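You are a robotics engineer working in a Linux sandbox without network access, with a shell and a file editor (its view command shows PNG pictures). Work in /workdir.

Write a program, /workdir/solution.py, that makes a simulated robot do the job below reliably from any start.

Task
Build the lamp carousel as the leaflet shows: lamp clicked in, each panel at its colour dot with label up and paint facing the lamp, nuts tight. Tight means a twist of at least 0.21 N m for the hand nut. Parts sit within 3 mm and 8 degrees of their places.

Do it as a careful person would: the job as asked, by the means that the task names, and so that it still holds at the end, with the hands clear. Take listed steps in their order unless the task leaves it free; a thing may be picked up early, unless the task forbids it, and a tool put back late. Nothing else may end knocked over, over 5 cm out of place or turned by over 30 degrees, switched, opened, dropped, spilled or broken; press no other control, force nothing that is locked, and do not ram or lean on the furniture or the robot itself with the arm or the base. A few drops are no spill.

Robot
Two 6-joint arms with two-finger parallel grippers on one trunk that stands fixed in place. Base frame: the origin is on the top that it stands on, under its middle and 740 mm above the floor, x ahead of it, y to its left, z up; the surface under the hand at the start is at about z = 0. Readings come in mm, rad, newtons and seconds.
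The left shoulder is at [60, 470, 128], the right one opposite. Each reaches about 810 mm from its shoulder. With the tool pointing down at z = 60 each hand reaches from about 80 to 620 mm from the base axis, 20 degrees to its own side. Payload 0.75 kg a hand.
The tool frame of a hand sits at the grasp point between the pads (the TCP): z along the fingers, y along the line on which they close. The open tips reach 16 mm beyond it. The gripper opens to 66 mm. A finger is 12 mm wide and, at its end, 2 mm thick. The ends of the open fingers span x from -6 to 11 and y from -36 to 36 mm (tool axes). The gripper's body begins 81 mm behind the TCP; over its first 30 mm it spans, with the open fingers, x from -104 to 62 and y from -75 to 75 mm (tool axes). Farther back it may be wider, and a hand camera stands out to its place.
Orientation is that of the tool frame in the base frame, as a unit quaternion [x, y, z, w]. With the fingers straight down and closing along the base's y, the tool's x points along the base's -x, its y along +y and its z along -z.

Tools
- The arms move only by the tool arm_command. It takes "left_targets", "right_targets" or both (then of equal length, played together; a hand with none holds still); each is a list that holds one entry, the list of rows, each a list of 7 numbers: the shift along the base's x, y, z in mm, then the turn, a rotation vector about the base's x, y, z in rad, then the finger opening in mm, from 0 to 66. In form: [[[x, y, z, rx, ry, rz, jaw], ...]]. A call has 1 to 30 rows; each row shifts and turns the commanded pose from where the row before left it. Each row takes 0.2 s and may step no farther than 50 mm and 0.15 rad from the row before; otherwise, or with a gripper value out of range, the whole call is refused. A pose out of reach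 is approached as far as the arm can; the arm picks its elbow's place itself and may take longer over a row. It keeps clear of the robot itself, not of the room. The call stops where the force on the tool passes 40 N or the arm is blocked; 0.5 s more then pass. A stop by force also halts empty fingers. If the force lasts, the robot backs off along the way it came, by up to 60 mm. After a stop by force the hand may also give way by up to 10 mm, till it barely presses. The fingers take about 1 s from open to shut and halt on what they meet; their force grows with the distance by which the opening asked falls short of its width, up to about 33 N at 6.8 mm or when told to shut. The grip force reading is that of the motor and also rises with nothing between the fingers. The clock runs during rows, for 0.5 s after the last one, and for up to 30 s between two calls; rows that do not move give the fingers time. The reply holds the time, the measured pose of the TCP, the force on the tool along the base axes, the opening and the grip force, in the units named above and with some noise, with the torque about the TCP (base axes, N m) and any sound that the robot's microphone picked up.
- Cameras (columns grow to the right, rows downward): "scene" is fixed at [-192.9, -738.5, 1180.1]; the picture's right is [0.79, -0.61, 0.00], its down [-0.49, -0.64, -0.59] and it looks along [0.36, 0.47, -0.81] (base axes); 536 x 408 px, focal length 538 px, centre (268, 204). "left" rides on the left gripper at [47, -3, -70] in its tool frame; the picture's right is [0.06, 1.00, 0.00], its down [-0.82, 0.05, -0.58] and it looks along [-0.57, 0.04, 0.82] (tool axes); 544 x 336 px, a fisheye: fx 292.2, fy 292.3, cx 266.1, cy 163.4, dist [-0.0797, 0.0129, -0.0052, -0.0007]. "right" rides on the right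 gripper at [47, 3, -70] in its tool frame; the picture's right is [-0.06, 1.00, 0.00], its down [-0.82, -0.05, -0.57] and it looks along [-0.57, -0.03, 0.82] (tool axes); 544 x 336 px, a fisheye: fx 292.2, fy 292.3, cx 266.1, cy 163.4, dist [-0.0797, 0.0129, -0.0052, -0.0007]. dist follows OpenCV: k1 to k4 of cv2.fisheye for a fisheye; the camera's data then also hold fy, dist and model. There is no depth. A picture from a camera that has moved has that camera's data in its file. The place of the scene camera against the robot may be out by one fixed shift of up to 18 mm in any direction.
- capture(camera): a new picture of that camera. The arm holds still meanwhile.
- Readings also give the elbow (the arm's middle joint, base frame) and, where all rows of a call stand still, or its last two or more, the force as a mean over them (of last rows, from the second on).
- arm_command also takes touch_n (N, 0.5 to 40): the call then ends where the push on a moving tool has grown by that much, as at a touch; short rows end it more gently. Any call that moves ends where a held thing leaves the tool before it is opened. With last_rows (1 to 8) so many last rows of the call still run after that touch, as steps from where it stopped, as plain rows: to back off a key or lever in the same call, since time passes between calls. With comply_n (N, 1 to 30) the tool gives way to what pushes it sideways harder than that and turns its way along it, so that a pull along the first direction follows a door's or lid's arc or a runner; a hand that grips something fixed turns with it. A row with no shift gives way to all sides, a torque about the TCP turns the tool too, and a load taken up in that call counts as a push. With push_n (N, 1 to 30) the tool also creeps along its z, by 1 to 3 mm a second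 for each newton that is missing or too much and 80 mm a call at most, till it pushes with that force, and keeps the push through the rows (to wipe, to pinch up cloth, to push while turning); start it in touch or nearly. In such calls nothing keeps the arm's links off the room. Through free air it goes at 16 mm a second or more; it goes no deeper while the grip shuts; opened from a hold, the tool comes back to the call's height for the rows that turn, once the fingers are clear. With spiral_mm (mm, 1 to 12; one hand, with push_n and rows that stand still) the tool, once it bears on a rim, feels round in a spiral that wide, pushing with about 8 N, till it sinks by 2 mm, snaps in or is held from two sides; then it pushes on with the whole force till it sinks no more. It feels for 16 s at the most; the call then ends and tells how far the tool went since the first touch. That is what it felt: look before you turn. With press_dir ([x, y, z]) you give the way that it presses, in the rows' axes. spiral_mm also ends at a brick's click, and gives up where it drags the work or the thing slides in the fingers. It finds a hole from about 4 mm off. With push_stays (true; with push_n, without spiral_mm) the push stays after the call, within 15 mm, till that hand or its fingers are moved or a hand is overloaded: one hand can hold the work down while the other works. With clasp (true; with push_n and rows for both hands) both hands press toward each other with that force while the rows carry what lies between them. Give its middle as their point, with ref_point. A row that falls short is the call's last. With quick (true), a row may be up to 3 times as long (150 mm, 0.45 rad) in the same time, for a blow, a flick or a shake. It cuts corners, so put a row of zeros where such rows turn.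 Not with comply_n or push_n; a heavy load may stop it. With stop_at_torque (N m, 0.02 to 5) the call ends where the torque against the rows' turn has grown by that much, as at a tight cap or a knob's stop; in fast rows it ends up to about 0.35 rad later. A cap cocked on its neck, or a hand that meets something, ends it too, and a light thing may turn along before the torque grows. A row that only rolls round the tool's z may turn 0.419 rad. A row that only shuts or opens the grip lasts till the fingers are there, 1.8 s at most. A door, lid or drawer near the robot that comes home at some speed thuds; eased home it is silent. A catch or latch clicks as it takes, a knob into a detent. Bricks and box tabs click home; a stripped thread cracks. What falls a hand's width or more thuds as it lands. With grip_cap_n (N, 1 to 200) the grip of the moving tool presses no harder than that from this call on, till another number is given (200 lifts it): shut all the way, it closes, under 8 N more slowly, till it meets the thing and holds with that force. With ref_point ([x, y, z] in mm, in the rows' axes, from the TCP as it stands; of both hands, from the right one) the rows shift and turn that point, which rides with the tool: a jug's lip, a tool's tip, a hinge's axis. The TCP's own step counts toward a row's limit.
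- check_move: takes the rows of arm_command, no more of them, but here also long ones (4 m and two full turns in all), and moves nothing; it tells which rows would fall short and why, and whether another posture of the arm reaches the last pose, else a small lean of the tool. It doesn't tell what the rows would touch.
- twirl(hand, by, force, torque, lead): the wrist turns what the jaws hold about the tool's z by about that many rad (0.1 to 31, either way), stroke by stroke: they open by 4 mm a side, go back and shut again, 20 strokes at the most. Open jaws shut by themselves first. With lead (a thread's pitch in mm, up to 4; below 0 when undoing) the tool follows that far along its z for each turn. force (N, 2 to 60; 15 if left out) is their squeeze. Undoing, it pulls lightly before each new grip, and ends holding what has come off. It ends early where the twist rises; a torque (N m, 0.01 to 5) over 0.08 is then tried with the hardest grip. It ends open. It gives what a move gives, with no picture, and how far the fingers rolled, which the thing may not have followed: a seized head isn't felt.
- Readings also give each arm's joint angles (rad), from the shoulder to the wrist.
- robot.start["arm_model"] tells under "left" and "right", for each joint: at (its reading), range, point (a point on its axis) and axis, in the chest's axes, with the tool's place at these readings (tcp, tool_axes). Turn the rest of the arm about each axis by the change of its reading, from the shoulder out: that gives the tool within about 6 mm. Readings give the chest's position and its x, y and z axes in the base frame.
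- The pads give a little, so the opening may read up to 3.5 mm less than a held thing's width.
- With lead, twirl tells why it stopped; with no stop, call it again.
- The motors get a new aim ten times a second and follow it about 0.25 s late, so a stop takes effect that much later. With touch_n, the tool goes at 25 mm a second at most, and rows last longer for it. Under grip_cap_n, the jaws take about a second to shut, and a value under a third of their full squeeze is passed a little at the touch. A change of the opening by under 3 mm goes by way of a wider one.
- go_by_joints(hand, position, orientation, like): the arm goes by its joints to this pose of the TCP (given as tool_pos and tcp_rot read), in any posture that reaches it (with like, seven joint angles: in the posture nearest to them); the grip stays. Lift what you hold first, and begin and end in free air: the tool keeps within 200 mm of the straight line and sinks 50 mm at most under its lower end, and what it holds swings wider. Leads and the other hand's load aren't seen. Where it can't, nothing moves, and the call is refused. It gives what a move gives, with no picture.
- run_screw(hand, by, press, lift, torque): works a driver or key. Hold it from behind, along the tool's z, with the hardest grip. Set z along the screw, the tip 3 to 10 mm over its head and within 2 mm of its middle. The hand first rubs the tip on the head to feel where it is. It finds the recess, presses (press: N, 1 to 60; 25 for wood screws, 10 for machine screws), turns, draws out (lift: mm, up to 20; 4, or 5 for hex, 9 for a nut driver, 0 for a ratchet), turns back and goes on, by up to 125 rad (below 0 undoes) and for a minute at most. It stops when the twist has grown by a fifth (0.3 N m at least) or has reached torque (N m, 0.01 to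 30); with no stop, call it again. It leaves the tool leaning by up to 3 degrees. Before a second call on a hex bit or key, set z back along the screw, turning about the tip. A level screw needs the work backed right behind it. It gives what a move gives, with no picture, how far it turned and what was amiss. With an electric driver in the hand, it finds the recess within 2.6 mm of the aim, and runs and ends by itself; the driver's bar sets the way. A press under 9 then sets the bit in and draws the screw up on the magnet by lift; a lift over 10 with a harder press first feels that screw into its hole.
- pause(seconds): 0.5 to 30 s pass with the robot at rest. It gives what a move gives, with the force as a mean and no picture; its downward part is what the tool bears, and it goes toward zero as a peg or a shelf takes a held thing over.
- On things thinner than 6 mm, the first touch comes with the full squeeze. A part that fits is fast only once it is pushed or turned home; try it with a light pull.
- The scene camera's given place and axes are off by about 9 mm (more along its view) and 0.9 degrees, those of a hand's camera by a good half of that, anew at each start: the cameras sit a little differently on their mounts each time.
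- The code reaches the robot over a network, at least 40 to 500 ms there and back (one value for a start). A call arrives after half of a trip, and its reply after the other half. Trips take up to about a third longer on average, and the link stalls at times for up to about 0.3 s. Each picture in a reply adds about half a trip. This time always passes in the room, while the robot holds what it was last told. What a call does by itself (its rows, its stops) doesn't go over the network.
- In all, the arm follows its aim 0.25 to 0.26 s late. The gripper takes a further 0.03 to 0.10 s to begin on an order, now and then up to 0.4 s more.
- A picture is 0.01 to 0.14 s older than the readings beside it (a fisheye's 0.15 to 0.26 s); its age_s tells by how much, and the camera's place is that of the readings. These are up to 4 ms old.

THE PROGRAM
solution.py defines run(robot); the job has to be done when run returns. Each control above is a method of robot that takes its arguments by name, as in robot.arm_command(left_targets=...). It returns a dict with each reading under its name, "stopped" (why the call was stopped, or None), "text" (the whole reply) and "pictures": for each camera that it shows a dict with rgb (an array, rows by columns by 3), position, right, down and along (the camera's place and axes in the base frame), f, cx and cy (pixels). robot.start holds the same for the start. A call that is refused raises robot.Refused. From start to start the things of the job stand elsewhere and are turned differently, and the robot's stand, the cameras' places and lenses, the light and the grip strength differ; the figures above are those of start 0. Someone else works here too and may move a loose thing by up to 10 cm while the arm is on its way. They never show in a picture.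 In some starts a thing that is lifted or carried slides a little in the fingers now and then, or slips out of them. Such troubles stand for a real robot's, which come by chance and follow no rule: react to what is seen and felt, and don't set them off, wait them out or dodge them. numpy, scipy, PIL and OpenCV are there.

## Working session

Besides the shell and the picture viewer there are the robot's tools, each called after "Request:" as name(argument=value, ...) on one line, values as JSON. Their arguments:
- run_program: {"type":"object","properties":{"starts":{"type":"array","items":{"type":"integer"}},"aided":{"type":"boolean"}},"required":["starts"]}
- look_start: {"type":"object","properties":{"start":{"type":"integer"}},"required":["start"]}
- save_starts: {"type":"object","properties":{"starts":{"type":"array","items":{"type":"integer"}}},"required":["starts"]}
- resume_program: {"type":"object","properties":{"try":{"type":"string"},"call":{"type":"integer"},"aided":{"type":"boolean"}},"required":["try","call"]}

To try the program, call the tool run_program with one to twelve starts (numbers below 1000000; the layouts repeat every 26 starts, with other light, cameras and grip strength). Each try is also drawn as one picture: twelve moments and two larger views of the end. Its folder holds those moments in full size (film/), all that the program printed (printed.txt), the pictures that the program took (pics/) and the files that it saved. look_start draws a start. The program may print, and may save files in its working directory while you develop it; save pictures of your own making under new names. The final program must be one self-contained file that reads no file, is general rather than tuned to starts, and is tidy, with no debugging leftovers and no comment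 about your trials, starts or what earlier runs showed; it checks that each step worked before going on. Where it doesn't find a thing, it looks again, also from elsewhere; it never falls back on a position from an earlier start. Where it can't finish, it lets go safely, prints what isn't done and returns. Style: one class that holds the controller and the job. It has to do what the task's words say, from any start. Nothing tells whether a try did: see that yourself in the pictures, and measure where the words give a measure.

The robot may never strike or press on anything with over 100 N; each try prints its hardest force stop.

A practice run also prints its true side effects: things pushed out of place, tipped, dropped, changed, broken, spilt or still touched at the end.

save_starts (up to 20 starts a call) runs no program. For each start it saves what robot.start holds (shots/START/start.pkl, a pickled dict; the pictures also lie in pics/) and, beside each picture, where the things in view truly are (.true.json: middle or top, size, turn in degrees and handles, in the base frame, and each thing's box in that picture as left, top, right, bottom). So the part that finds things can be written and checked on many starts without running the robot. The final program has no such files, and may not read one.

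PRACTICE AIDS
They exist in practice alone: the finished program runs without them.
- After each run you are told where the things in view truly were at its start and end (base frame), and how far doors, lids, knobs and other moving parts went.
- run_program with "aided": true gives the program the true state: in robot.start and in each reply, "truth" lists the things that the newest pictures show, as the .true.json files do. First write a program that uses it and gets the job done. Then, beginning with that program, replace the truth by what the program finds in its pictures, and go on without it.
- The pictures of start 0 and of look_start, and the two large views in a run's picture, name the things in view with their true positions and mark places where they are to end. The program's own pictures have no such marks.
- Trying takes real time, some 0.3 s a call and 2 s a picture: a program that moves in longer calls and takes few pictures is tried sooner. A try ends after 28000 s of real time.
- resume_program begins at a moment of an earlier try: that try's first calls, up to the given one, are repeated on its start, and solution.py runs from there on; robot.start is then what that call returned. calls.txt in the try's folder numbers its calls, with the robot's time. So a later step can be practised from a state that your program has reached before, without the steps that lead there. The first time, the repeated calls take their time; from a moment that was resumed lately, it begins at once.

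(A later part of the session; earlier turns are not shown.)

```bash
cd /workdir; d=runs/028_start170; n=$(grep -n "=== lamp" $d/dev.txt | head -1 | cut -d: -f1); sed -n "$n,+420p" $d/dev.txt | grep "lower\|down?\|MISHAP\|EVENT\|jaw\|=== \|sees lamp n" | sed 's/ [0-9]*s cpu[0-9]*//' | cut -c1-140 | head -70
```

```text
[24] === lamp right merit 1.0 lean 0 final [  0.   0. 101.]
[27]   r sees lamp n100 sh0.78 sur1.2 [ 0.3 -0.5  0.1] [ 0.1 -0.1 -0. ] sg [0.6 0.6 0.9] [0.9 0.9 0.1]
[31] jaw r 0.0 -> 12.6 31.8
[33]   r sees lamp n85 sh0.59 sur0.3 [ 0.3  0.4 -0.3] [ 0.2 -0.  -0. ] sg [1.5 1.3 1.1] [0.7 0.7 1.7]
[33]   r sees lamp n85 sh0.59 sur0.2 [ 0.6  0.6 -1.1] [ 0.2  0.1 -0. ] sg [1.5 1.3 1.1] [0.7 0.7 1.7]
[35]   r sees lamp n85 sh0.66 sur0.3 [ 0.  -0.  -0.1] [ 0.  0. -0.] sg [0.5 0.3 0.8] [0.2 0.2 1.7]
[35]   r sees lamp n85 sh0.70 sur0.3 [ 0.4  0.2 -1.2] [-0.   0.2 -0. ] sg [0.5 0.3 0.8] [0.2 0.2 1.7]
[40]   l sees lamp n107 sh0.87 sur4.0 [-0.7 -0.2  0.4] [-0.4  0.1 -0. ] sg [0.6 0.5 0.8] [0.2 0.3 1.7]
[42]   r sees lamp n85 sh0.72 sur0.6 [ 0.  -0.1  0. ] [-0.1 -0.   0. ] sg [0.5 0.3 0.4] [0.2 0.2 1.7]
[43]   l sees lamp n107 sh0.85 sur3.0 [-0.2 -0.3 -0. ] [-0.2  0.  -0. ] sg [0.4 0.3 0.4] [0.2 0.2 1.7]
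[45] lower 11.0 [-0.61  0.01 11.2  -0.41  0.12 -0.01] [0.1, 0.0, 1.3]
[46] lower 6.0 [ 0.19 -0.62  6.11 -0.52  0.01  0.06] [-0.8, 0.4, 1.4]
[47] lower 0 [ 0.21 -0.53  1.21 -0.4  -0.1   0.06] [-0.3, -0.5, 3.8]
[48]   r sees lamp n76 sh0.81 sur0.4 [ 0.3  0.1 -0. ] [-0.  -0.2  0. ] sg [0.9 0.6 0.8] [0.3 0.3 1.7]
[49]   l sees lamp n85 sh0.81 sur1.9 [ 0.2 -0.  -0.8] [-0.1  0.1 -0. ] sg [0.5 0.4 0.6] [0.2 0.2 1.7]
[49] down? [ 0.51 -0.04  0.32 -0.37 -0.17  0.07]
[53] MISHAP the lamp didn't click
[63] EVENT (63, 'pop', None)
[73]   r sees lamp n85 sh0.38 sur2.7 [-0.3  0.2 -0. ] [ 0.1  0.2 -0. ] sg [0.4 0.3 0.4] [0.1 0.2 1.7]
[73]   r sees lamp n85 sh0.60 sur4.5 [ 3.5  3.6 -3.1] [ 1.9 -1.4 -0.2] sg [0.4 0.3 0.4] [0.1 0.2 1.7]
[75]   l sees lamp n98 sh0.32 sur5.7 [ 1.2  0.5 -2.9] [-0.  -0.1  0. ] sg [0.7 0.5 1.5] [0.2 0.3 1.8]
[75]   l sees lamp n98 sh0.87 sur7.1 [4.5 1.5 5.6] [ 1.2 -3.8  0.1] sg [0.7 0.5 1.5] [0.2 0.3 1.8]
[78]   l sees lamp n94 sh0.68 sur1.3 [0.6 1.  0.2] [ 0.5 -0.3 -0. ] sg [0.6 1.3 0.5] [0.7 0.3 1.9]
[78]   l sees lamp n94 sh0.68 sur0.6 [ 2.1  0.9 -0.6] [ 0.3 -1.3 -0. ] sg [0.6 1.3 0.5] [0.7 0.3 1.9]
[80]   r sees lamp n77 sh0.75 sur3.4 [-0.5 -0.7 -0. ] [-0.2  0.3  0. ] sg [0.5 0.5 0.4] [0.2 0.2 1.9]
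[81]   l sees lamp n93 sh0.65 sur1.2 [0.3 0.2 0.1] [-0.  -0.1  0. ] sg [0.5 0.4 0.5] [0.2 0.2 1.9]
[81]   l sees lamp n93 sh0.66 sur2.6 [ 3.2  0.1 -0.8] [-0.1 -1.5  0. ] sg [0.5 0.4 0.5] [0.2 0.2 1.9]
[87] lower 11.0 [-0.22  1.08 12.11  0.17  0.14 -0.09] [1.7, 1.6, 0.3]
[88] lower 6.0 [0.2  0.11 6.03 0.07 0.12 0.03] [0.7, 2.3, 1.0]
[89] lower 0 [ 0.03  0.62  1.31  0.31  0.11 -0.09] [0.6, 1.2, 4.0]
[90]   r sees lamp n72 sh0.75 sur1.2 [ 0.5 -0.2 -0.1] [-0.  -0.3  0. ] sg [0.9 0.6 0.8] [0.2 0.3 1.9]
[91]   l sees lamp n74 sh0.69 sur2.0 [ 0.3  0.3 -0.6] [-0.1 -0.   0. ] sg [0.5 0.4 0.7] [0.2 0.2 1.9]
[91]   l sees lamp n74 sh0.71 sur0.4 [ 0.9  0.4 -1.4] [-0.1 -0.1  0. ] sg [0.5 0.4 0.7] [0.2 0.2 1.9]
[91] down? [ 0.6   0.64  0.53  0.3  -0.23 -0.01]
[95] MISHAP the lamp didn't click
[106] EVENT (105, 'pop', None)
[116]   r sees lamp n75 sh0.46 sur1.5 [ 0.  -0.2 -0.1] [ 0.1  0.  -0. ] sg [0.4 0.3 0.5] [0.1 0.2 1.9]
[116]   r sees lamp n75 sh0.69 sur2.3 [-6.3 -3.7 -0.1] [-2.1  3.8  0.2] sg [0.4 0.3 0.5] [0.1 0.2 1.9]
[118]   l sees lamp n89 sh0.84 sur4.6 [-0.5  0.3  1.5] [-0.1  0.2  0. ] sg [0.7 0.5 1.4] [0.2 0.3 2. ]
[121]   r sees lamp n83 sh0.70 sur0.4 [-0.  -0.1 -0. ] [-0. -0. -0.] sg [0.4 0.3 0.4] [0.1 0.2 2. ]
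[121]   r sees lamp n83 sh0.70 sur0.4 [-1.8 -1.1 -1.1] [-0.7  1.2  0. ] sg [0.4 0.3 0.4] [0.1 0.2 2. ]
[122]   l sees lamp n88 sh0.90 sur1.2 [-0.   0.2  0. ] [-0.1  0.1 -0. ] sg [0.5 0.4 0.5] [0.2 0.2 2. ]
[128] lower 11.0 [-0.09  0.05 11.44 -0.37 -0.13 -0.01] [1.7, 3.9, -0.2]
[129] lower 6.0 [ 0.17 -0.46  7.23 -0.46 -0.34 -0.01] [1.7, 3.3, 0.4]
[130] EVENT (130, 'snap', None)
[130] lower 0 [ 0.23 -0.51  0.53 -0.56 -0.56 -0.06] [3.3, 2.5, 2.5]
[131]   r sees lamp n75 sh0.76 sur0.5 [-0.1  0.3 -0.1] [ 0.1  0.  -0. ] sg [0.9 0.6 0.8] [0.2 0.3 2. ]
[132]   l sees lamp n66 sh0.91 sur0.7 [-0.3 -0.2 -0. ] [-0.1  0.1  0. ] sg [0.5 0.4 0.6] [0.2 0.2 2. ]
[132] down? [-0.09 -0.29  0.26 -0.42 -0.53 -0.08]
[133] jaw r 24.0 -> 24.6 0.1
[135]   l sees lamp n99 sh0.88 sur1.6 [-0.7  0.   0.1] [-0.3 -0.4  0. ] sg [0.6 0.6 0.6] [0.6 1.1 0.9]
[135] === narrow tube right merit 0.98 lean 8 final [ -0.   0. 100.]
[142] jaw r 0.0 -> 28.7 17.9
[160] lower 123 [ -0.44   0.39 122.27   0.31   0.85   0.72] [3.3, 4.2, 1.5]
[161] lower 118 [ -0.41   0.19 118.07   0.22   0.77   0.72] [2.6, 4.0, 1.3]
[162] lower 109 [ -1.2    0.33 109.39   0.31   0.84   0.57] [3.4, 5.3, 1.4]
[163] lower 81 [-0.31 -0.   82.21  0.21  0.58  0.65] [2.8, 3.8, 0.6]
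[164] lower 41 [-0.92  0.32 39.47  0.13  0.33  0.52] [2.2, 2.6, 0.8]
[165] lower 22.0 [-0.07  0.54 21.15  0.03 -0.4   0.55] [0.2, 0.5, 0.3]
[176] lower 11.0 [ 0.6   0.36 11.15  0.09 -0.11  0.85] [0.3, 0.8, 0.1]
[177] lower 6.0 [ 0.02  0.31  6.07 -0.08 -0.11  0.9 ] [0.0, 1.0, 1.1]
[178] lower 0 [ 0.11  0.4   0.38 -0.08 -0.44  0.81] [0.4, 0.3, 5.4]
[180] down? [-0.01  0.61  0.23  0.04 -0.43  0.83]
[181] jaw r 40.0 -> 39.7 0.1
[183] === wide tube right merit 0.98 lean 8 final [  0.   0. 100.]
[190] jaw r 0.0 -> 46.7 19.5
[203] lower 123 [ -0.35  -0.36 122.72   0.08   0.56   0.51] [2.1, 3.5, 0.9]
[204] lower 118 [ -0.41   0.55 117.74   0.13   0.66   0.61] [2.9, 3.9, 0.6]
[205] lower 109 [ -0.68   0.33 107.31   0.21   1.01   0.53] [1.8, 5.0, 1.1]
```

```bash
cd /workdir; ls; wc -l src/*; df -h . | tail -1
```

```text
bak
pics
runs
shots
solution.py
src
start0
tmp
tools
   284 src/a_geom.py
   223 src/b_vision.py
   263 src/c_parts.py
   405 src/d_core.py
   429 src/e_hands.py
   222 src/f_survey.py
   279 src/g_fallen.py
   193 src/g_job.py
   127 src/x_dev.py
  2425 total
/dev/vda        252G   29G   53G  36% /
```

```bash
cd /workdir; cat src/g_job.py
```

```text
    # ------------------------------------------------------------ the job

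    def free_spots(self, thing):
        """Seats on the bare table that both arms reach best."""
        spots = lattice(range(60, 480, 35), range(-210, 220, 35), [0])
        room = clearance(spots[:, None] + np.outer((60, 110), Z), 0, self.solids((thing, self.left, self.right)), 60)
        spots = spots[(room > 55) & (clearance(spots[:, None] + 45 * Z, 0, self.solids((thing, self.left, self.right)), 60) > 44.9)]
        reach = np.maximum(*(length(spots - shoulder) for shoulder in SHOULDER.values()))
        return [seat_on(None, pose(place=spot), 0) for spot in spots[np.argsort(reach)[:24:2]]]

    def click_in(self, arm):
        for _ in range(4):
            if not self.clicked:
                self.push(arm, -3 * Z)
        if not self.clicked:
            raise RuntimeError("the lamp didn't click")

    def fetch(self, thing, seat, stops):
        """Gets a part into a hand, by a grip with which it can go to its seat or to one of the stops."""
        if not any(arm.held is thing for arm in self.arms.values()):
            self.move = self.plan(thing, seat, stops)
            if self.move.merit < 0.01 and thing.seat.slack:
                self.move = max(self.move, self.rescue(thing, seat), key=lambda move: move.merit)
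            self.note("===", thing.name, self.move.arm.name, "merit", round(self.move.merit, 3), "lean", round(np.arccos(-self.move.grip[2, 2] * 0.99999) / DEG), "final" if self.move.seat is seat else "relay" if self.move.seat else "rescue", apply(self.move.grip, PINCH))
            if self.move.merit <= 0:
                raise RuntimeError(f"no grip brings the {thing.name} to its place")
            self.park(self.other(self.move.arm))
            self.take(thing, self.move)
        if thing.kind == "panel" and thing.seat.slack:
            self.check_paint(self.move.arm)
        for _ in range(4):
            self.move.seat = self.destination(self.move, [seat, *stops])
            if self.move.seat:
                return
            self.hand_over(self.move.arm, [seat, *stops])
        self.lay_down(self.move.arm)
        raise RuntimeError(f"no hand got a good hold of the {thing.name}")

    def carry(self, thing, seat, stops):
        """One move of a part, to its seat or to a stop on the way there."""
        self.fetch(thing, seat, stops)
        arm, self.clicked = self.move.arm, False
        local = self.put(arm, self.move.seat)
        if self.move.seat is seat and thing.kind == "nut":
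            arm.held, thing.seat = None, seat
            self.assume(thing, self.base, shift(*local[:2, 3], THREAD_START - LEAD * thing.turned)
                        @ spin(2, heading(self.relative(thing, self.base)[:3, 0])), (0.3, 0.3, 0.3, 0.005, 0.005, 0.1))
            return
        if self.move.seat is seat and thing.kind == "lamp":
            self.click_in(arm)
        self.release(arm, self.move.seat, local)
        self.inspect(thing, local, arm)

    def inspect(self, thing, local, arm):
        """Checks that a part has stayed where a hand let go of it."""
        lookers = [self.other(arm), arm, arm, self.other(arm)] if thing.parent else [arm, arm]
        for k, looker in enumerate(lookers):
            if k >= len(lookers) / 2:
                self.watch(looker, thing, self.base)
            shot = self.snap(looker)
            self.see(shot, self.base)
            if self.see(shot, thing, 0.52, spread(2, 2, 6, 0.03, 0.03, 0.03)):
                self.note("left", k, to_twist(inverse(local) @ thing.local) * np.repeat([1, 1 / DEG], 3))
                self.real(thing)
                if not thing.parent or (thing.local - local)[2, 3] < 4:
                    return
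        thing.seat = seat_on(thing.parent, local, thing.seat.gates[0])
        raise RuntimeError(f"the {thing.name} hasn't stayed in place")

    def back_off(self, arm):
        """Opens a hand that carries nothing, and draws a hand out from between the parts."""
        arm.lag = np.zeros(6)
        if arm.held and not self.feels(arm):
            self.lose(arm)
        if arm.held is None and arm.jaw < 1:
            self.set_jaw(arm, arm.opening + 12)
        if self.room(arm, arm.joints, self.solids((arm, arm.held))) < 15:
            self.slide(arm, 35 * (Z if arm.held else -self.frame(arm)[:3, 2]), PINCH, free=False)

    def regroup(self, thing):
        """After a mishap: frees the hands, looks over the table and finds again whatever has moved."""
        for arm in self.arms.values():
            self.back_off(arm)
        shots = []
        missing = [each for each in self.things if each.kind in MARKS and each.kind in EDGES and each.parent is None and each is not thing]
        for views in OVERLOOKS:
            shots += self.overlook(views)
            missing = [each for each in missing if not self.find_again(shots, each)]
            if not any(each is self.base for each in missing) and self.recover(shots, thing):
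                self.fell_at = None
                return
        raise LookupError(f"lost sight of the {'base' if any(each is self.base for each in missing) else thing.name}")

    def find_again(self, shots, thing):
        if self.confirm(shots, thing):
            return True
        if thing is self.base:
            self.loosen(thing, 9 * SHIFTED)
            return self.confirm(shots, thing) or self.find_base(shots)
        return thing.kind in MARKS and thing.parent is None and not thing.seat.slack and self.find(shots, thing.kind, thing)

    def recover(self, shots, thing):
        """Makes sure of the part that is wanted, be it in a hand, where it stood, or wherever it has fallen."""
        middle = apply(self.frame(thing), MIDDLE[thing.kind] * Z)
        for arm in self.arms.values():
            if arm.held is thing:
                if self.unseen < 4 or any(self.see(self.look_at(middle, 170, 280, lambda eye: self.rng.random()), thing, 0.6, self.play(arm, 5, 4, 0.3, 0.2)) for _ in range(3)):
                    self.unseen = 0
                    return True
                self.lay_down(arm)
        if self.fell_at is None:
            return not thing.seat.slack and self.find_again(shots, thing) or self.hunt(shots, thing, middle)
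        return self.hunt(shots, thing, self.fell_at)

    def fit(self, thing, seat, stops=()):
        """Brings a part to its seat, going on from wherever a mishap leaves it."""
        trouble, moves, self.misfits = None, 0, []
        for _ in range(10):
            try:
                if trouble:
                    self.regroup(thing)
                trouble = None
                if thing.seat is not seat:
                    spots = self.free_spots(thing) if thing.kind in STANDS_ALONE else []
                    self.carry(thing, seat, [*stops, *spots] if moves < 2 else [])
                    moves += 1
                if thing.seat is seat:
                    if thing.kind == "panel":
                        self.stand_upright(thing)
                    if thing.kind == "nut":
                        self.screw_down(thing, self.move)
                    return
            except RuntimeError as mishap:
                self.note("MISHAP", mishap)
                print(f"Trying again: {mishap}.")
                trouble, moves = mishap, 0
                self.misfits += [(arm.name, self.frame(arm)) for arm in self.arms.values() if self.fell_at is None]
        raise RuntimeError(f"gave up on the {thing.name}")

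    def fit_alike(self, kind, seats, relay):
        """Brings like parts to their seats, the one that is hardest to reach first."""
        parts = self.named(kind)
        seats = sorted(seats, key=lambda seat: self.plan(parts[0], seat).merit)
        for k, seat in enumerate(seats):
            part = max(parts, key=lambda each: self.plan(each, seat, self.free_spots(each)[:4] * (not relay)).merit)
            parts = [each for each in parts if each is not part]
            self.fit(part, seat, seats[k + 1:] * relay)
            self.to_do.remove(kind)

    def build(self):
        """The steps of the leaflet, in its order."""
        self.survey()
        slots = {colour + " panel": seat_on(self.base, slot, HOLDER_TOP - PLATE) for colour, slot in SLOTS.items()}
        seats = {"lamp": seat_on(self.base, shift(0, 0, PLATE), SOCKET_TOP - PLATE),
                 "narrow tube": seat_on(self.base, shift(0, 0, PLATE), 126, SOCKET_TOP - PLATE),
                 "wide tube": seat_on(self.base, shift(0, 0, PLATE), 126, HUB_TOP - PLATE),
                 "lid": seat_on(self.base, shift(0, 0, 123), 19), **slots}
        while self.to_do[0] in seats:
            name = self.to_do[0]
            self.fit(*self.named(name), seats[name], [slots[each] for each in self.to_do[1:] if each in slots and name in slots])
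            self.to_do.remove(name)
        self.fit_alike("spacer", [seat_on(self.base, rod @ shift(0, 0, PLATE), ROD_TOP - PLATE, near=10) for rod in RODS], True)
        for name in slots:
            self.fit(*self.named(name), slots[name])
        self.fit(*self.named("ring"), seat_on(self.base, shift(0, 0, RING_TOP - 6), ROD_TOP - RING_TOP + 6))
        self.to_do.remove("ring")
        self.fit_alike("nut", [seat_on(self.base, rod @ shift(0, 0, ROD_TOP - 3), 3, lean=7 * DEG) for rod in RODS], False)

    def withdraw(self):
        """Puts back or lays down what a hand still holds, and takes both hands away from the work."""
        for arm in self.arms.values():
            with suppress(RuntimeError, self.robot.Refused):
                if arm.held and self.feels(arm) and not arm.held.seat.slack:
                    self.release(arm, arm.held.seat, self.put(arm, arm.held.seat))
            with suppress(RuntimeError, self.robot.Refused):
                self.back_off(arm)
                if arm.held:
                    self.lay_down(arm)
                self.park(arm)

    def work(self):
        try:
            self.build()
            print("The carousel is built.")
        except (RuntimeError, LookupError, self.robot.Refused) as reason:
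            self.note(__import__("traceback").format_exc())
            print(f"Stopped: {reason}. Not done: {', '.join(self.to_do)}.")
        self.withdraw()


def run(robot):
    Builder(robot).work()
```

```bash
cd /workdir; cat src/f_survey.py
```

```text
    # ------------------------------------------------------------ finding things

    def review(self, shots):
        """Goes through earlier pictures, with the arms believed to stand as they stood then."""
        now = Record(joints=[arm.joints for arm in self.arms.values()])
        for shot in [*shots, now]:
            for arm, joints in zip(self.arms.values(), shot.joints):
                self.set_joints(arm, joints)
            if shot is not now:
                yield shot

    def camera_of(self, shot):
        return chain(shot.arm.name, shot.joints[shot.arm is self.right], shot.arm.errors)[-1] @ shot.arm.camera.local

    def family(self, thing):
        """A thing and all that rides with it."""
        return [thing] + [rider for each in self.things if each.parent is thing for rider in self.family(each)]

    def tints_at(self, shots, points, grow=1.0):
        """The mean tint at each point over the pictures that show it; grey where none does."""
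        total, count, solids = np.zeros((len(points), 3)), 1e-6, self.solids(self.arms.values(), cameras=True)
        for shot in shots:
            camera = self.camera_of(shot)
            pixels = project(shot.lens, apply(inverse(camera), points))
            seen = (in_view(shot, pixels) & ~hidden(camera[:3, 3], points, solids, grow))[:, None]
            total += seen * (tints_of(sample(shot.rgb, pixels[None])[0]).T - (0, *GREY))
            count += seen
        return total / count + (0, *GREY)

    def scan(self, shots, marks, turns, middle, reach, solids=()):
        """Tries a thing in these turns all over a patch of table, outside the solids. Returns the best score and pose."""
        groups = [(tint, np.round(apply(turns, points) / CELL).astype(int)) for tint, points in marks]
        pad, (rows, columns) = max(abs(cells[..., :2]).max() for _, cells in groups), 2 * (np.array(reach) // CELL).astype(int) + 1
        grid = np.r_[middle[:2], 0] + CELL * np.dstack([*np.indices((rows + 2 * pad, columns + 2 * pad))
                                                        - np.reshape((rows // 2 + pad, columns // 2 + pad), (2, 1, 1)),
                                                        np.zeros((rows + 2 * pad, columns + 2 * pad))])
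        planes = {tint: [likeness(tints_of(shot.rgb), tint) for shot in shots] for tint, _ in marks}

        @lru_cache(maxsize=None)
        def layer(tint, level):
            total = np.zeros(grid.shape[:2], np.complex64)
            for shot, plane in zip(shots, planes[tint]):
                camera, points = self.camera_of(shot), grid + level * CELL * Z
                pixels, coarse = project(shot.lens, apply(inverse(camera), points)), points[2::4, 2::4]
                clear = ~hidden(camera[:3, 3], coarse.reshape(-1, 3), solids, 3).reshape(coarse.shape[:2])
                total += in_view(shot, pixels) * cv2.resize(clear.astype(np.float32), grid.shape[1::-1]) * (sample(plane, pixels) + 1j)
            return total

        places = grid[pad:pad + rows, pad:pad + columns]
        free, best = clearance(places[:, :, None] + 13 * Z, 0, solids) > 12, (-1, None)
        bare = np.float32(clearance(grid[:, :, None] + 3 * Z, 0, solids, 3) > 0)
        for k, turn in enumerate(turns):
            score = free * (sum(bare[pad + x:pad + x + rows, pad + y:pad + y + columns] for x, y, _ in groups[0][1][k]) / len(marks[0][1])) ** 3
            for tint, cells in groups:
                total = sum(layer(tint, z)[pad + x:pad + x + rows, pad + y:pad + y + columns] for x, y, z in cells[k])
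                score *= (total.real / (total.imag + 0.15 * len(cells[k]))) ** (1 / len(groups))
            if score.max() > best[0]:
                best = score.max(), pose(place=places.reshape(-1, 3)[score.argmax()]) @ turn
        return best

    def spot(self, shots, kind, middle=TABLE[0], reach=TABLE[1], skip=(), ruled_out=()):
        """Where a thing of this kind stands clear of all others, or None."""
        marks, angles = MARKS[kind]
        turns = shift(0, 0, 14 * (kind == "ring")) @ spin(2, np.arange(*angles) * DEG)
        taken = [*ROBOT_SOLIDS, *ruled_out, *self.solids((*skip, *self.arms.values()), cameras=True)]
        score, frame = self.scan(shots, marks, turns, middle, reach, taken)
        self.note("spot", kind, round(score, 2), frame[:3, 3].round(), round(heading(frame[:3, 0]) / DEG))
        return frame if score > 0.42 else None

    def turned_to_dots(self, shot, frame):
        """The base's pose, from one that is right but for sixths of a turn; None if the dots don't tell."""
        dots = apply(frame, np.array([apply(slot, DOT) for slot in SLOTS.values()]))
        tints = self.tints_at([shot], (dots[:, None] + circles((0.1, 4), [0], 6)).reshape(-1, 3), -9).reshape(6, -1, 3)
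        colours, hues = (tints[..., 1:] - GREY).mean(1), np.array(list(HUES.values())) * DEG
        fits = np.array([np.exp(-(wrapped(heading(colours) - np.roll(hues, k)) / 0.45) ** 2) @ np.minimum(length(colours) / 0.15, 1)
                         for k in range(6)])
        self.note("dots", fits.round(1))
        return frame @ spin(2, fits.argmax() * 60 * DEG) if fits.max() > np.sort(fits)[-2] + 1.3 else None

    def find_base(self, shots):
        """Finds the base in each picture on its own, which also shows how the arms truly stand."""
        found = False
        for shot in self.review(shots):
            frame = self.spot([shot], "base", *((self.base.local[:3, 3], (90, 90)) if found else TABLE), self.things)
            frame = None if frame is None else self.turned_to_dots(shot, frame)
            if frame is not None:
                if not found:
                    self.base = self.base or self.add("base", frame, np.zeros(6))
                    self.assume(self.base, None, frame, (60, 60, 0.02, 1e-4, 1e-4, 0.2))
                self.constrain(self.base, shot.arm.camera, to_twist(inverse(self.base.local) @ frame), np.eye(6)[[0, 1, 5]], (5, 5, 0.05))
                found = self.see(shot, self.base, 0.55) or found
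        return found

    def confirm(self, shots, thing):
        """Takes in all that the pictures show of a thing. Tells whether they show it, or None if none of them could."""
        verdicts = [self.see(shot, thing, 0.6 if thing.kind == "nut" else 0.5) for shot in self.review(shots)]
        self.note("confirm", thing.name, "".join({True: "Y", False: "n", None: "."}[each] for each in verdicts))
        return verdicts.count(True) > verdicts.count(False) / 2 if set(verdicts) - {None} else None

    def find(self, shots, kind, known=None):
        """Looks for a thing that stands on the table, a new one unless one is given. Tells whether it was found."""
        thing = known or self.add(kind, shift(0, 0, -500), np.zeros(6))
        before, ruled_out = (thing.parent, thing.local), []
        for _ in range(3):
            frame = self.spot(shots, kind, *TABLE, self.family(thing) + [self.stand] * (kind == "ring"), ruled_out)
            if frame is None:
                break
            if known and kind == "panel rack":
                frame = frame @ spin(2, np.pi * (frame[:3, 0] @ before[1][:3, 0] < 0))
            self.assume(thing, None, frame, (4, 4, 0.02, 1e-4, 1e-4, {"nut": 0.25, "panel rack": 0.05, "lamp rack": 0.04}.get(kind, 1e-4)))
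            if kind not in EDGES or self.confirm(shots, thing):
                thing.seat = seat_on(None, thing.local, 0)
                if kind == "ring":
                    self.find_holes(shots, thing)
                return True
            ruled_out += placed(frame, [drum(8, 0, 20)])
        self.assume(thing, *before, (2, 2, 0.02, 1e-4, 1e-4, 0.02))
        if not known:
            self.things.remove(thing)
        return False

    def find_holes(self, shots, ring):
        """Turns the ring to where its holes show, and finds the stand under it."""
        angles, dents = np.arange(0, 360, 1.5) * DEG, 0
        for shot in shots:
            tints = self.tints_at([shot], apply(ring.local, ROD_CIRCLE * spin(2, angles)[:, :3, 0] + 6 * Z), -2)
            before, after = np.roll(tints, 4, 0), np.roll(tints, -4, 0)
            dent = np.minimum(length(tints - before), length(tints - after)) - length(before - after)
            dents += (np.clip(dent, 0, 0.4) * (np.minimum(before, after)[:, 1] > 0.7)).reshape(3, -1).sum(0)
        dents = dents + 0.7 * (np.roll(dents, 1) + np.roll(dents, -1))
        self.note("holes", dents.argmax() * 1.5, np.sort(dents)[[-1, -3, -6, -10]])
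        self.assume(ring, None, ring.local @ spin(2, angles[dents.argmax()] - 30 * DEG), (2, 2, 0.02, 1e-4, 1e-4, 0.02))
        self.confirm(shots, ring)
        frame = self.spot(shots, "ring stand", ring.local[:3, 3], (4, 4), self.things)
        if frame is not None:
            self.stand = self.stand or self.add("ring stand", frame, np.zeros(6))
            self.stand.local = frame

    def overlook(self, views):
        """Pictures of the table from both hands, high above it."""
        shots = []
        for arm, side in ((self.left, 1), (self.right, -1)):
            for x, y, yaw, lean in views:
                if self.visit(arm, shift(x, side * y, 330) @ pointing(-side * yaw * DEG, lean * DEG)):
                    shots.append(self.snap(arm))
            self.park(arm)
        return shots

    def survey(self):
        """Finds the base and everything that stands round it, looking from more places for what doesn't show."""
        for arm in self.arms.values():
            self.prepare(arm, self.robot.start["pictures"][arm.name])
        for arm in self.arms.values():
            self.park(arm)
        shots, rounds = self.overlook(OVERLOOKS[0]), list(OVERLOOKS[1:])

        def seek(*kinds):
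            for kind in kinds:
                while not (self.find_base(shots) if kind == "base" else self.find(shots, kind)):
                    if not rounds:
                        raise LookupError(f"didn't find the {kind}")
                    shots.extend(self.overlook(rounds.pop(0)))

        seek("base", "leaflet", "ring", "lamp rack")
        self.add_rider("lamp", seat_on(*self.named("lamp rack"), RACK_PEGS[0], 14), (0.5, 0.5, 0.1, 0.015, 0.015, 1e-4))
        for peg in RACK_PEGS[1:]:
            self.add_rider("spacer", seat_on(*self.named("lamp rack"), peg, 30), (0.5, 0.5, 0.1, 0.01, 0.01, 1e-4))
        seek("panel rack")
        panels = [self.add_rider("panel", seat_on(*self.named("panel rack"), slot, 16), (0.7, 0.8, 0.1, 0.01, 0.03, 0.015)) for slot in RACK_SLOTS]
        seek("wide tube", "narrow tube", "lid", "nut", "nut", "nut")
        self.walls = ROOM_WALLS
        self.tell_apart(shots, panels)

    def named(self, name):
        return [thing for thing in self.things if thing.name == name]

    def add_rider(self, kind, seat, sigma):
        self.add(kind, seat.local, sigma, seat.parent).seat = seat
        return self.things[-1]

    def tell_apart(self, shots, panels):
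        """Finds each panel's painted side and its colour, looking from other sides until all six are told apart."""
        rack, sides, paints = panels[0].parent, spin(2, np.array([0, np.pi])), np.zeros((12, 2))
        for _ in range(6):
            faces = np.vstack([self.frame(panel) @ sides for panel in panels])
            points = apply(faces, lattice([-1.5], (-12, 0, 12), (60, 72, 84)))
            boards = [board for panel in panels for board in placed(self.frame(panel), SOLIDS["panel"])]

            def frontal(eye):
                return -(unit(eye - points[:, 4]) * faces[:, :3, 0]).sum(1)

            def liking(eye):
                return wanted @ (np.clip(frontal(eye), 0, 0.5) * (~hidden(eye, np.vstack(points), boards)).reshape(12, -1).mean(1))

            for shot in shots:
                colours = self.tints_at([shot], np.vstack(points), -0.5)[:, 1:].reshape(12, -1, 2) - GREY
                colours = colours[range(12), np.argsort(length(colours))[:, -3]]
                better = (frontal(self.camera_of(shot)[:3, 3]) > 0.22) & (length(colours) > length(paints))
                paints[better] = colours[better]
            vivid = length(paints).reshape(6, 2)
            misses = abs(wrapped(heading(paints.reshape(6, 2, 2)[range(6), vivid.argmax(1)])[:, None] - np.array(list(HUES.values())) * DEG))
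            names = linear_sum_assignment(misses ** 2)[1]
            told = (vivid.max(1) > np.maximum(0.38, 1.5 * vivid.min(1))) & (misses[range(6), names] < 28 * DEG)
            self.note("paints", vivid.T.round(2).tolist(), names, (misses[range(6), names] / DEG).round())
            if told.all():
                for panel, side, name in zip(panels, sides[vivid.argmax(1)], names):
                    panel.name, panel.local, panel.seat.local = list(HUES)[name] + " panel", panel.local @ side, panel.seat.local @ side
                return
            wanted = np.repeat(~told, 2) * np.where(length(paints) < 0.01, 1, 0.4) * np.tile(self.rng.uniform(0.5, 1, 2), 6)
            shots = [self.look_at(apply(rack.local, 70 * Z), 220, 330, liking)]
            self.confirm(shots, rack)
        raise RuntimeError("couldn't tell the panels apart")

    def look_at(self, point, near, far, liking):
        """A picture of a point by a free hand, from where the camera's place is liked best."""
        views = [(liking((tool @ arm.camera.local)[:3, 3]), arm, tool) for arm in self.arms.values() if arm.held is None
                 for tool in self.viewpoints(arm, point, self.solids((arm,)), near, far)]
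        for _, arm, tool in sorted(views, key=lambda view: -view[0])[:5]:
            if self.visit(arm, tool):
                return self.snap(arm)
        raise RuntimeError("found no place to look from")
```

```bash
cd /workdir; sed -n 1,230p src/e_hands.py
```

```text
    # ------------------------------------------------------------ choosing grips and views

    def other(self, arm):
        return self.right if arm is self.left else self.left

    def merit(self, arm, tools, rise, opening, solids):
        """How comfortable each tool pose is, also when drawn back or raised; below zero it is of no use."""
        flat = tools.reshape(-1, 4, 4)
        joints, margin = self.joints_for(arm, np.array([flat, flat @ shift(0, 0, -HOVER), shift(0, 0, rise) @ flat]))
        margin, room = margin.min(0), np.zeros(len(flat))
        room[(margin > 0) & (steepness(flat) > 0)] = 12
        for postures in joints:
            good = np.flatnonzero(room > 1.5)
            if len(good):
                room[good] = np.minimum(room[good], self.room(arm, postures[good], solids, opening))
        out = np.sqrt(np.clip(margin / 30, 0, 1)) * (abs(room) / 12) ** 0.7 * (1 - 0.03 * joints[0, :, 5] ** 2) * (1 - 0.1 * joints[0, :, 3] ** 2)
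        for side, tool in self.misfits:
            out *= 1 - 0.8 * (side == arm.name) * np.exp(-(((flat - tool)[:, :3] * (2, 2, 2, 0.015)) ** 2).sum((1, 2)))
        return np.where(room > 1.5, out, -1).reshape(tools.shape[:-2])

    def seat_merit(self, arm, thing, seat, options=None):
        """The merit of each of these grips, or of the usual ones, for each turn of a part that sits in a seat."""
        hold = HOLDS[thing.kind]
        options = hold.grips if options is None else options
        tools = self.frame(seat.parent) @ seat.local @ hold.turns[:, None] @ options @ shift(0, 0, -seat.slack)
        merit = self.merit(arm, tools, seat.gates[0] + 8, min(hold.opening, hold.width + 10), self.solids((thing, self.left, self.right)))
        return merit * np.exp(-(np.arccos(np.clip(-options[:, 2, 2], -1, 1)) / seat.lean) ** 2)

    def plan(self, thing, seat, stops=(), least=0.25):
        """The next move that brings a part to a seat, by way of one of the stops if need be."""
        hold = HOLDS[thing.kind]
        upright = hold.grips[:, 2, 2] ** 2 * np.where(hold.grips[:, 2, 0] > 0.01, 0.9, 1)

        def merits(place):
            return [self.seat_merit(arm, thing, place) for arm in self.arms.values()]

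        def lifting(frame, place):
            return merits(seat_on(None, frame, place.gates[0] + 10, slack=place.slack))

        def hop(start, end, place):
            moves = []
            for arm, here, there in zip(self.arms.values(), start, end):
                merit = np.maximum(here.max(0), 0) * np.maximum(there.max(0), 0) * upright
                best = merit.argmax()
                moves.append(Record(merit=merit[best], arm=arm, hold=hold, grip=hold.turns[here[:, best].argmax()] @ hold.grips[best], seat=place))
            return max(moves, key=lambda move: move.merit)

        start, end = lifting(self.frame(thing), thing.seat), merits(seat)
        moves = [hop(start, end, seat)]
        for stop in stops if moves[0].merit < least else ():
            middle = lifting(self.frame(stop.parent) @ stop.local, stop)
            moves.append(hop(start, middle, stop))
            moves[-1].merit = 0.6 * min(moves[-1].merit, hop(middle, end, seat).merit)
        return max(moves, key=lambda move: move.merit)

    def destination(self, move, seats):
        """The seat that a part in the hand can go to with the grip as it truly is, the first one for choice, or None."""
        thing, usual, grip = move.arm.held, HOLDS[move.arm.held.kind], inverse(move.arm.held.local)
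        if length(apply(grip, PINCH) - apply(move.grip, PINCH)) < 7 and length(grip[2, :3] - move.grip[2, :3]) < 0.15:
            if move.seat:
                return move.seat
            grip = move.grip
        if move.hold.width != usual.width or apply(grip, PINCH)[2] < apply(usual.grips[0], PINCH)[2] - 25:
            return None
        merits = [self.seat_merit(move.arm, thing, seat, grip[None]).max() * (0.4 if k else 1) for k, seat in enumerate(seats)]
        return seats[np.argmax(merits)] if max(merits) > 1e-3 else None

    def expected_news(self, arm, thing, camera, solids):
        """What a picture from this camera pose would tell about a thing."""
        edges, frame = self.visible_edges(thing, camera, solids), inverse(camera) @ self.frame(thing)
        edges = edges[in_view(arm.window, project(arm.window.lens, apply(frame, edges[:, :3])))]
        if len(edges) < 15:
            return np.zeros((6, 6))
        _, normals, slope = edge_geometry(arm.window, edges, frame)
        return edge_news(slope, normals, np.full(len(edges), 0.5), np.zeros(len(edges)))[0]

    def viewpoints(self, arm, point, solids, near=140, far=280):
        """Tool poses in free air from which the camera has a point in view, the nearest first."""
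        yaw, lean, off, aside, distance = self.rng.uniform((-np.pi, -0.2, 0.25, -0.2, near), (np.pi, 1.1, 0.65, 0.2, far), (500, 5)).T
        target = arm.camera.local[:3, 3] + distance[:, None] * unit(np.c_[-np.sin(off), aside, np.cos(off)])
        tools = pose(place=point) @ pointing(yaw, lean) @ pose(place=-target)
        joints, margin = self.joints_for(arm, tools)
        good = np.flatnonzero((margin > 8) & (abs(joints[:, 5]) < 2.2) & (abs(joints[:, 3]) < 1.6))
        good = good[self.room(arm, joints[good], solids, 66) > 24] if len(good) else good
        return tools[good[np.argsort(distance[good])]]

    def watch(self, arm, thing, anchor, room_for=()):
        """Takes a hand to where its camera tells most about the foot of a thing against another one."""
        frame, prior = self.frame(thing), self.doubt(thing, anchor) + np.diag(np.repeat([1, 0.01], 3) ** 2)
        tools = self.viewpoints(arm, frame[:3, 3], self.solids((arm,)) + list(room_for))
        tools = tools[np.unique((np.linspace(0, 1, 24, endpoint=False) ** 1.5 * len(tools)).astype(int))[:len(tools)]]
        hiding = [self.solids((arm, each), cameras=True) for each in (thing, anchor)]
        carry, costs = adjoint(self.relative(anchor, thing)), []
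        for tool in tools:
            own, frames = (self.expected_news(arm, each, tool @ arm.camera.local, solids) for each, solids in zip((thing, anchor), hiding))
            vague = np.diag(np.repeat([3, 0.02], 3) ** -2.0)
            noise = np.linalg.inv(own + 1e-4 * vague) + carry @ np.linalg.inv(frames + vague) @ carry.T
            left = prior - prior @ np.linalg.solve(prior + noise, prior)
            costs.append(np.diag(left) @ (1, 1, 0.3, 900, 900, 900 * (len(HOLDS[thing.kind].turns) < 24)))
        return any(self.visit(arm, tool) for tool in tools[np.argsort(costs)[:4]])

    def visit(self, arm, tool):
        """Takes a hand to a viewpoint and gets empty fingers out of the picture. Tells whether there was a way."""
        arrived = self.travel(arm, tool, optional=True)
        if arrived and arm.held is None and arm.jaw < 60:
            self.set_jaw(arm, 66)
        return arrived

    def park(self, arm):
        """Takes a hand back towards its own shoulder, high above the work."""
        side = np.sign(SHOULDER[arm.name][1])
        tool = shift(250, side * 370, 290) @ pointing(-side * 0.5, 0)
        if length(self.frame(arm)[:3, 3] - tool[:3, 3]) > 20:
            self.travel(arm, tool)

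    # ------------------------------------------------------------ taking and putting

    def servo(self, arm, goal, point, look, near, turn_within):
        """Moves and looks until a hand is near the pose that goal() gives, best of all at one point of its tool frame."""
        for step in range(5):
            tool = goal()
            miss = length((apply(tool, point) - apply(self.frame(arm), point)) * (1, 1, 0.4))
            if miss > 20 or step < 3 and length(to_twist(inverse(self.frame(arm)) @ tool)[3:]) > turn_within:
                self.travel(arm, tool)
            elif step and miss < near:
                return
            self.settle(arm, apply(tool, point), point, near / 2, 2)
            look()

    def locate(self, arm, thing):
        """Finds a thing in a new picture. It may have been shifted a little, or what it stands in may have."""
        shot = self.snap(arm)
        if thing.seat.slack or thing is self.other(arm).held:
            found = self.see(shot, thing, 0.45, tumbled(thing.kind, 4, 0.04))
        elif thing.parent is None:
            found = self.see(shot, thing, 0.5, SHIFTED + (thing.kind == "nut") * spread(0, 0, 0, 0, 0, 0.25))
        else:
            under = None if thing.kind == "nut" else self.see(shot, thing.parent, 0.45, SHIFTED)
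            found = self.see(shot, thing, 0.45)
            if under is not None:
                found = under
            elif found is False:
                self.loosen(thing.parent, SHIFTED)
                found = self.see(shot, thing, 0.6)
        if not found:
            raise RuntimeError(f"the {thing.name} isn't where it was")

    def approach(self, thing, move):
        """Brings the open fingers round a thing, or as far round a fallen one as the table lets them."""
        arm, blocked = move.arm, thing.seat.slack > 0 and thing.parent is None
        arm.hold, arm.jaw = move.hold, float(move.hold.opening)
        self.servo(arm, lambda: self.frame(thing) @ move.grip @ shift(0, 0, -HOVER), PINCH, lambda: self.locate(arm, thing), 8, 1.5 * DEG)
        for back, within in ((22, 3), (thing.seat.slack + 1, 0.8)) if blocked else ((22, 3), (7, 2), (0, 0.8)):
            self.settle(arm, apply(self.frame(thing) @ move.grip, PINCH - back * Z), PINCH, within, 4)
        if blocked:
            self.slide(arm, apply(self.frame(thing) @ move.grip, PINCH) - apply(self.frame(arm), PINCH), PINCH, 4, False)

    def shut_on(self, arm, thing, force):
        self.set_jaw(arm, 0, force)
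        if not self.feels(arm):
            raise RuntimeError(f"the fingers missed the {thing.name}")

    def take(self, thing, move):
        self.approach(thing, move)
        self.shut_on(move.arm, thing, move.hold.force)
        self.grasped(move.arm, thing)
        self.settle(move.arm, apply(self.frame(move.arm), PINCH) + (thing.seat.gates[0] + 12) * Z, PINCH, 2, 2)
        self.check_load(move.arm, self.snap(move.arm))

    @staticmethod
    def feels(arm):
        return max(arm.hold.width - 5, 0.8) < arm.opening < arm.hold.width + 3

    def grasped(self, arm, thing):
        """The fingers have centred a part between them, and turned it to lie along their pads."""
        arm.held, self.unseen, thin = thing, 0, arm.hold.width < 5
        self.attach(thing, arm)
        pinch, across = apply(inverse(thing.local), PINCH), thing.local[1, :3]
        middle = pinch * (0, thin, 1) + 85 * unit(pinch * (1, 1, 0)) * (thing.kind == "ring")
        self.loosen(thing, self.play(arm, 0.6, 1.5, 0.012, 0.03) + (thing.kind == "nut") * spread(1, 1, 1, 0, 0, 0.1))
        axes = [Z] + [np.cross(Z, X if thin else unit(middle * (1, 1, 0)))] * (thin or thing.kind == "ring")
        slopes = np.array([np.r_[across, np.cross(middle, across)]] + [np.r_[0, 0, 0, np.cross(axis, across)] for axis in axes])
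        miss = np.array([apply(thing.local, middle)[1]] + [axis @ across for axis in axes])
        self.constrain(thing, arm, np.linalg.lstsq(slopes, -miss, rcond=None)[0], slopes, [0.25] + [0.003 if thin else 0.012] * len(axes))

    @staticmethod
    def play(arm, along, across, pitch, roll):
        """Doubt about a held part: shifts along and across the pads, and turns within them and against them."""
        about, loose = adjoint(inverse(arm.held.local) @ pose(place=PINCH)), 0.15 if arm.hold.width < 5 else 1
        return about @ spread(along, loose * across, along, loose * roll, pitch, loose * roll) @ about.T

    def check_load(self, arm, shot):
        """Finds the part that a hand holds in a picture; it may have slid or swung."""
        if not self.feels(arm):
            raise RuntimeError(f"the {arm.held.name} has slipped out")
        self.loosen(arm.held, self.play(arm, 0.15, 0.1, 0.002, 0.001))
        for least, slack in SLIPS:
            found = self.see(shot, arm.held, least, self.play(arm, *slack))
            if found is not False:
                break
        self.unseen = 0 if found else self.unseen + (found is False)
        if self.unseen: self.note("UNSEEN", self.unseen, arm.held.name)
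        if self.unseen > 3:
            raise RuntimeError(f"the {arm.held.name} doesn't show in the hand")

    def look_over(self, arm, seat, lookers):
        """Finds a held part and what it is to go on in new pictures."""
        for looker in lookers:
            shot = self.snap(looker)
            if seat.parent is not None and self.see(shot, seat.parent, 0.45, SHIFTED) is False:
                raise RuntimeError(f"the {seat.parent.name} isn't where it was")
            if seat.parent is not None and arm.held.kind == "nut":
                self.see(shot, *self.named("ring"))
            self.check_load(arm, shot)

    def put(self, arm, seat):
        """Lets the part in a hand down into a seat while the other hand watches. Returns its pose there."""
        thing, helper = arm.held, self.other(arm)
        local = seat.local @ HOLDS[thing.kind].turns[self.seat_merit(arm, thing, seat, inverse(thing.local)[None]).argmax()]

        def goal(height):
            return self.frame(seat.parent) @ shift(0, 0, height) @ local @ inverse(thing.local)

        def aim(gate, views):
            for view in range(views):
                if view == 0 or np.linalg.eigvalsh(self.doubt(thing, seat.parent)[:2, :2])[-1] > 0.5 ** 2:
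                    self.watch(helper, thing, seat.parent, placed(goal(0), SWEEP if thing.kind == "nut" else hand_solids(arm.opening)))
                    self.look_over(arm, seat, [helper])
            self.servo(arm, lambda: goal(gate + 5), thing.local[:3, 3], lambda: self.look_over(arm, seat, (arm, helper)), 2.5, DEG)
```

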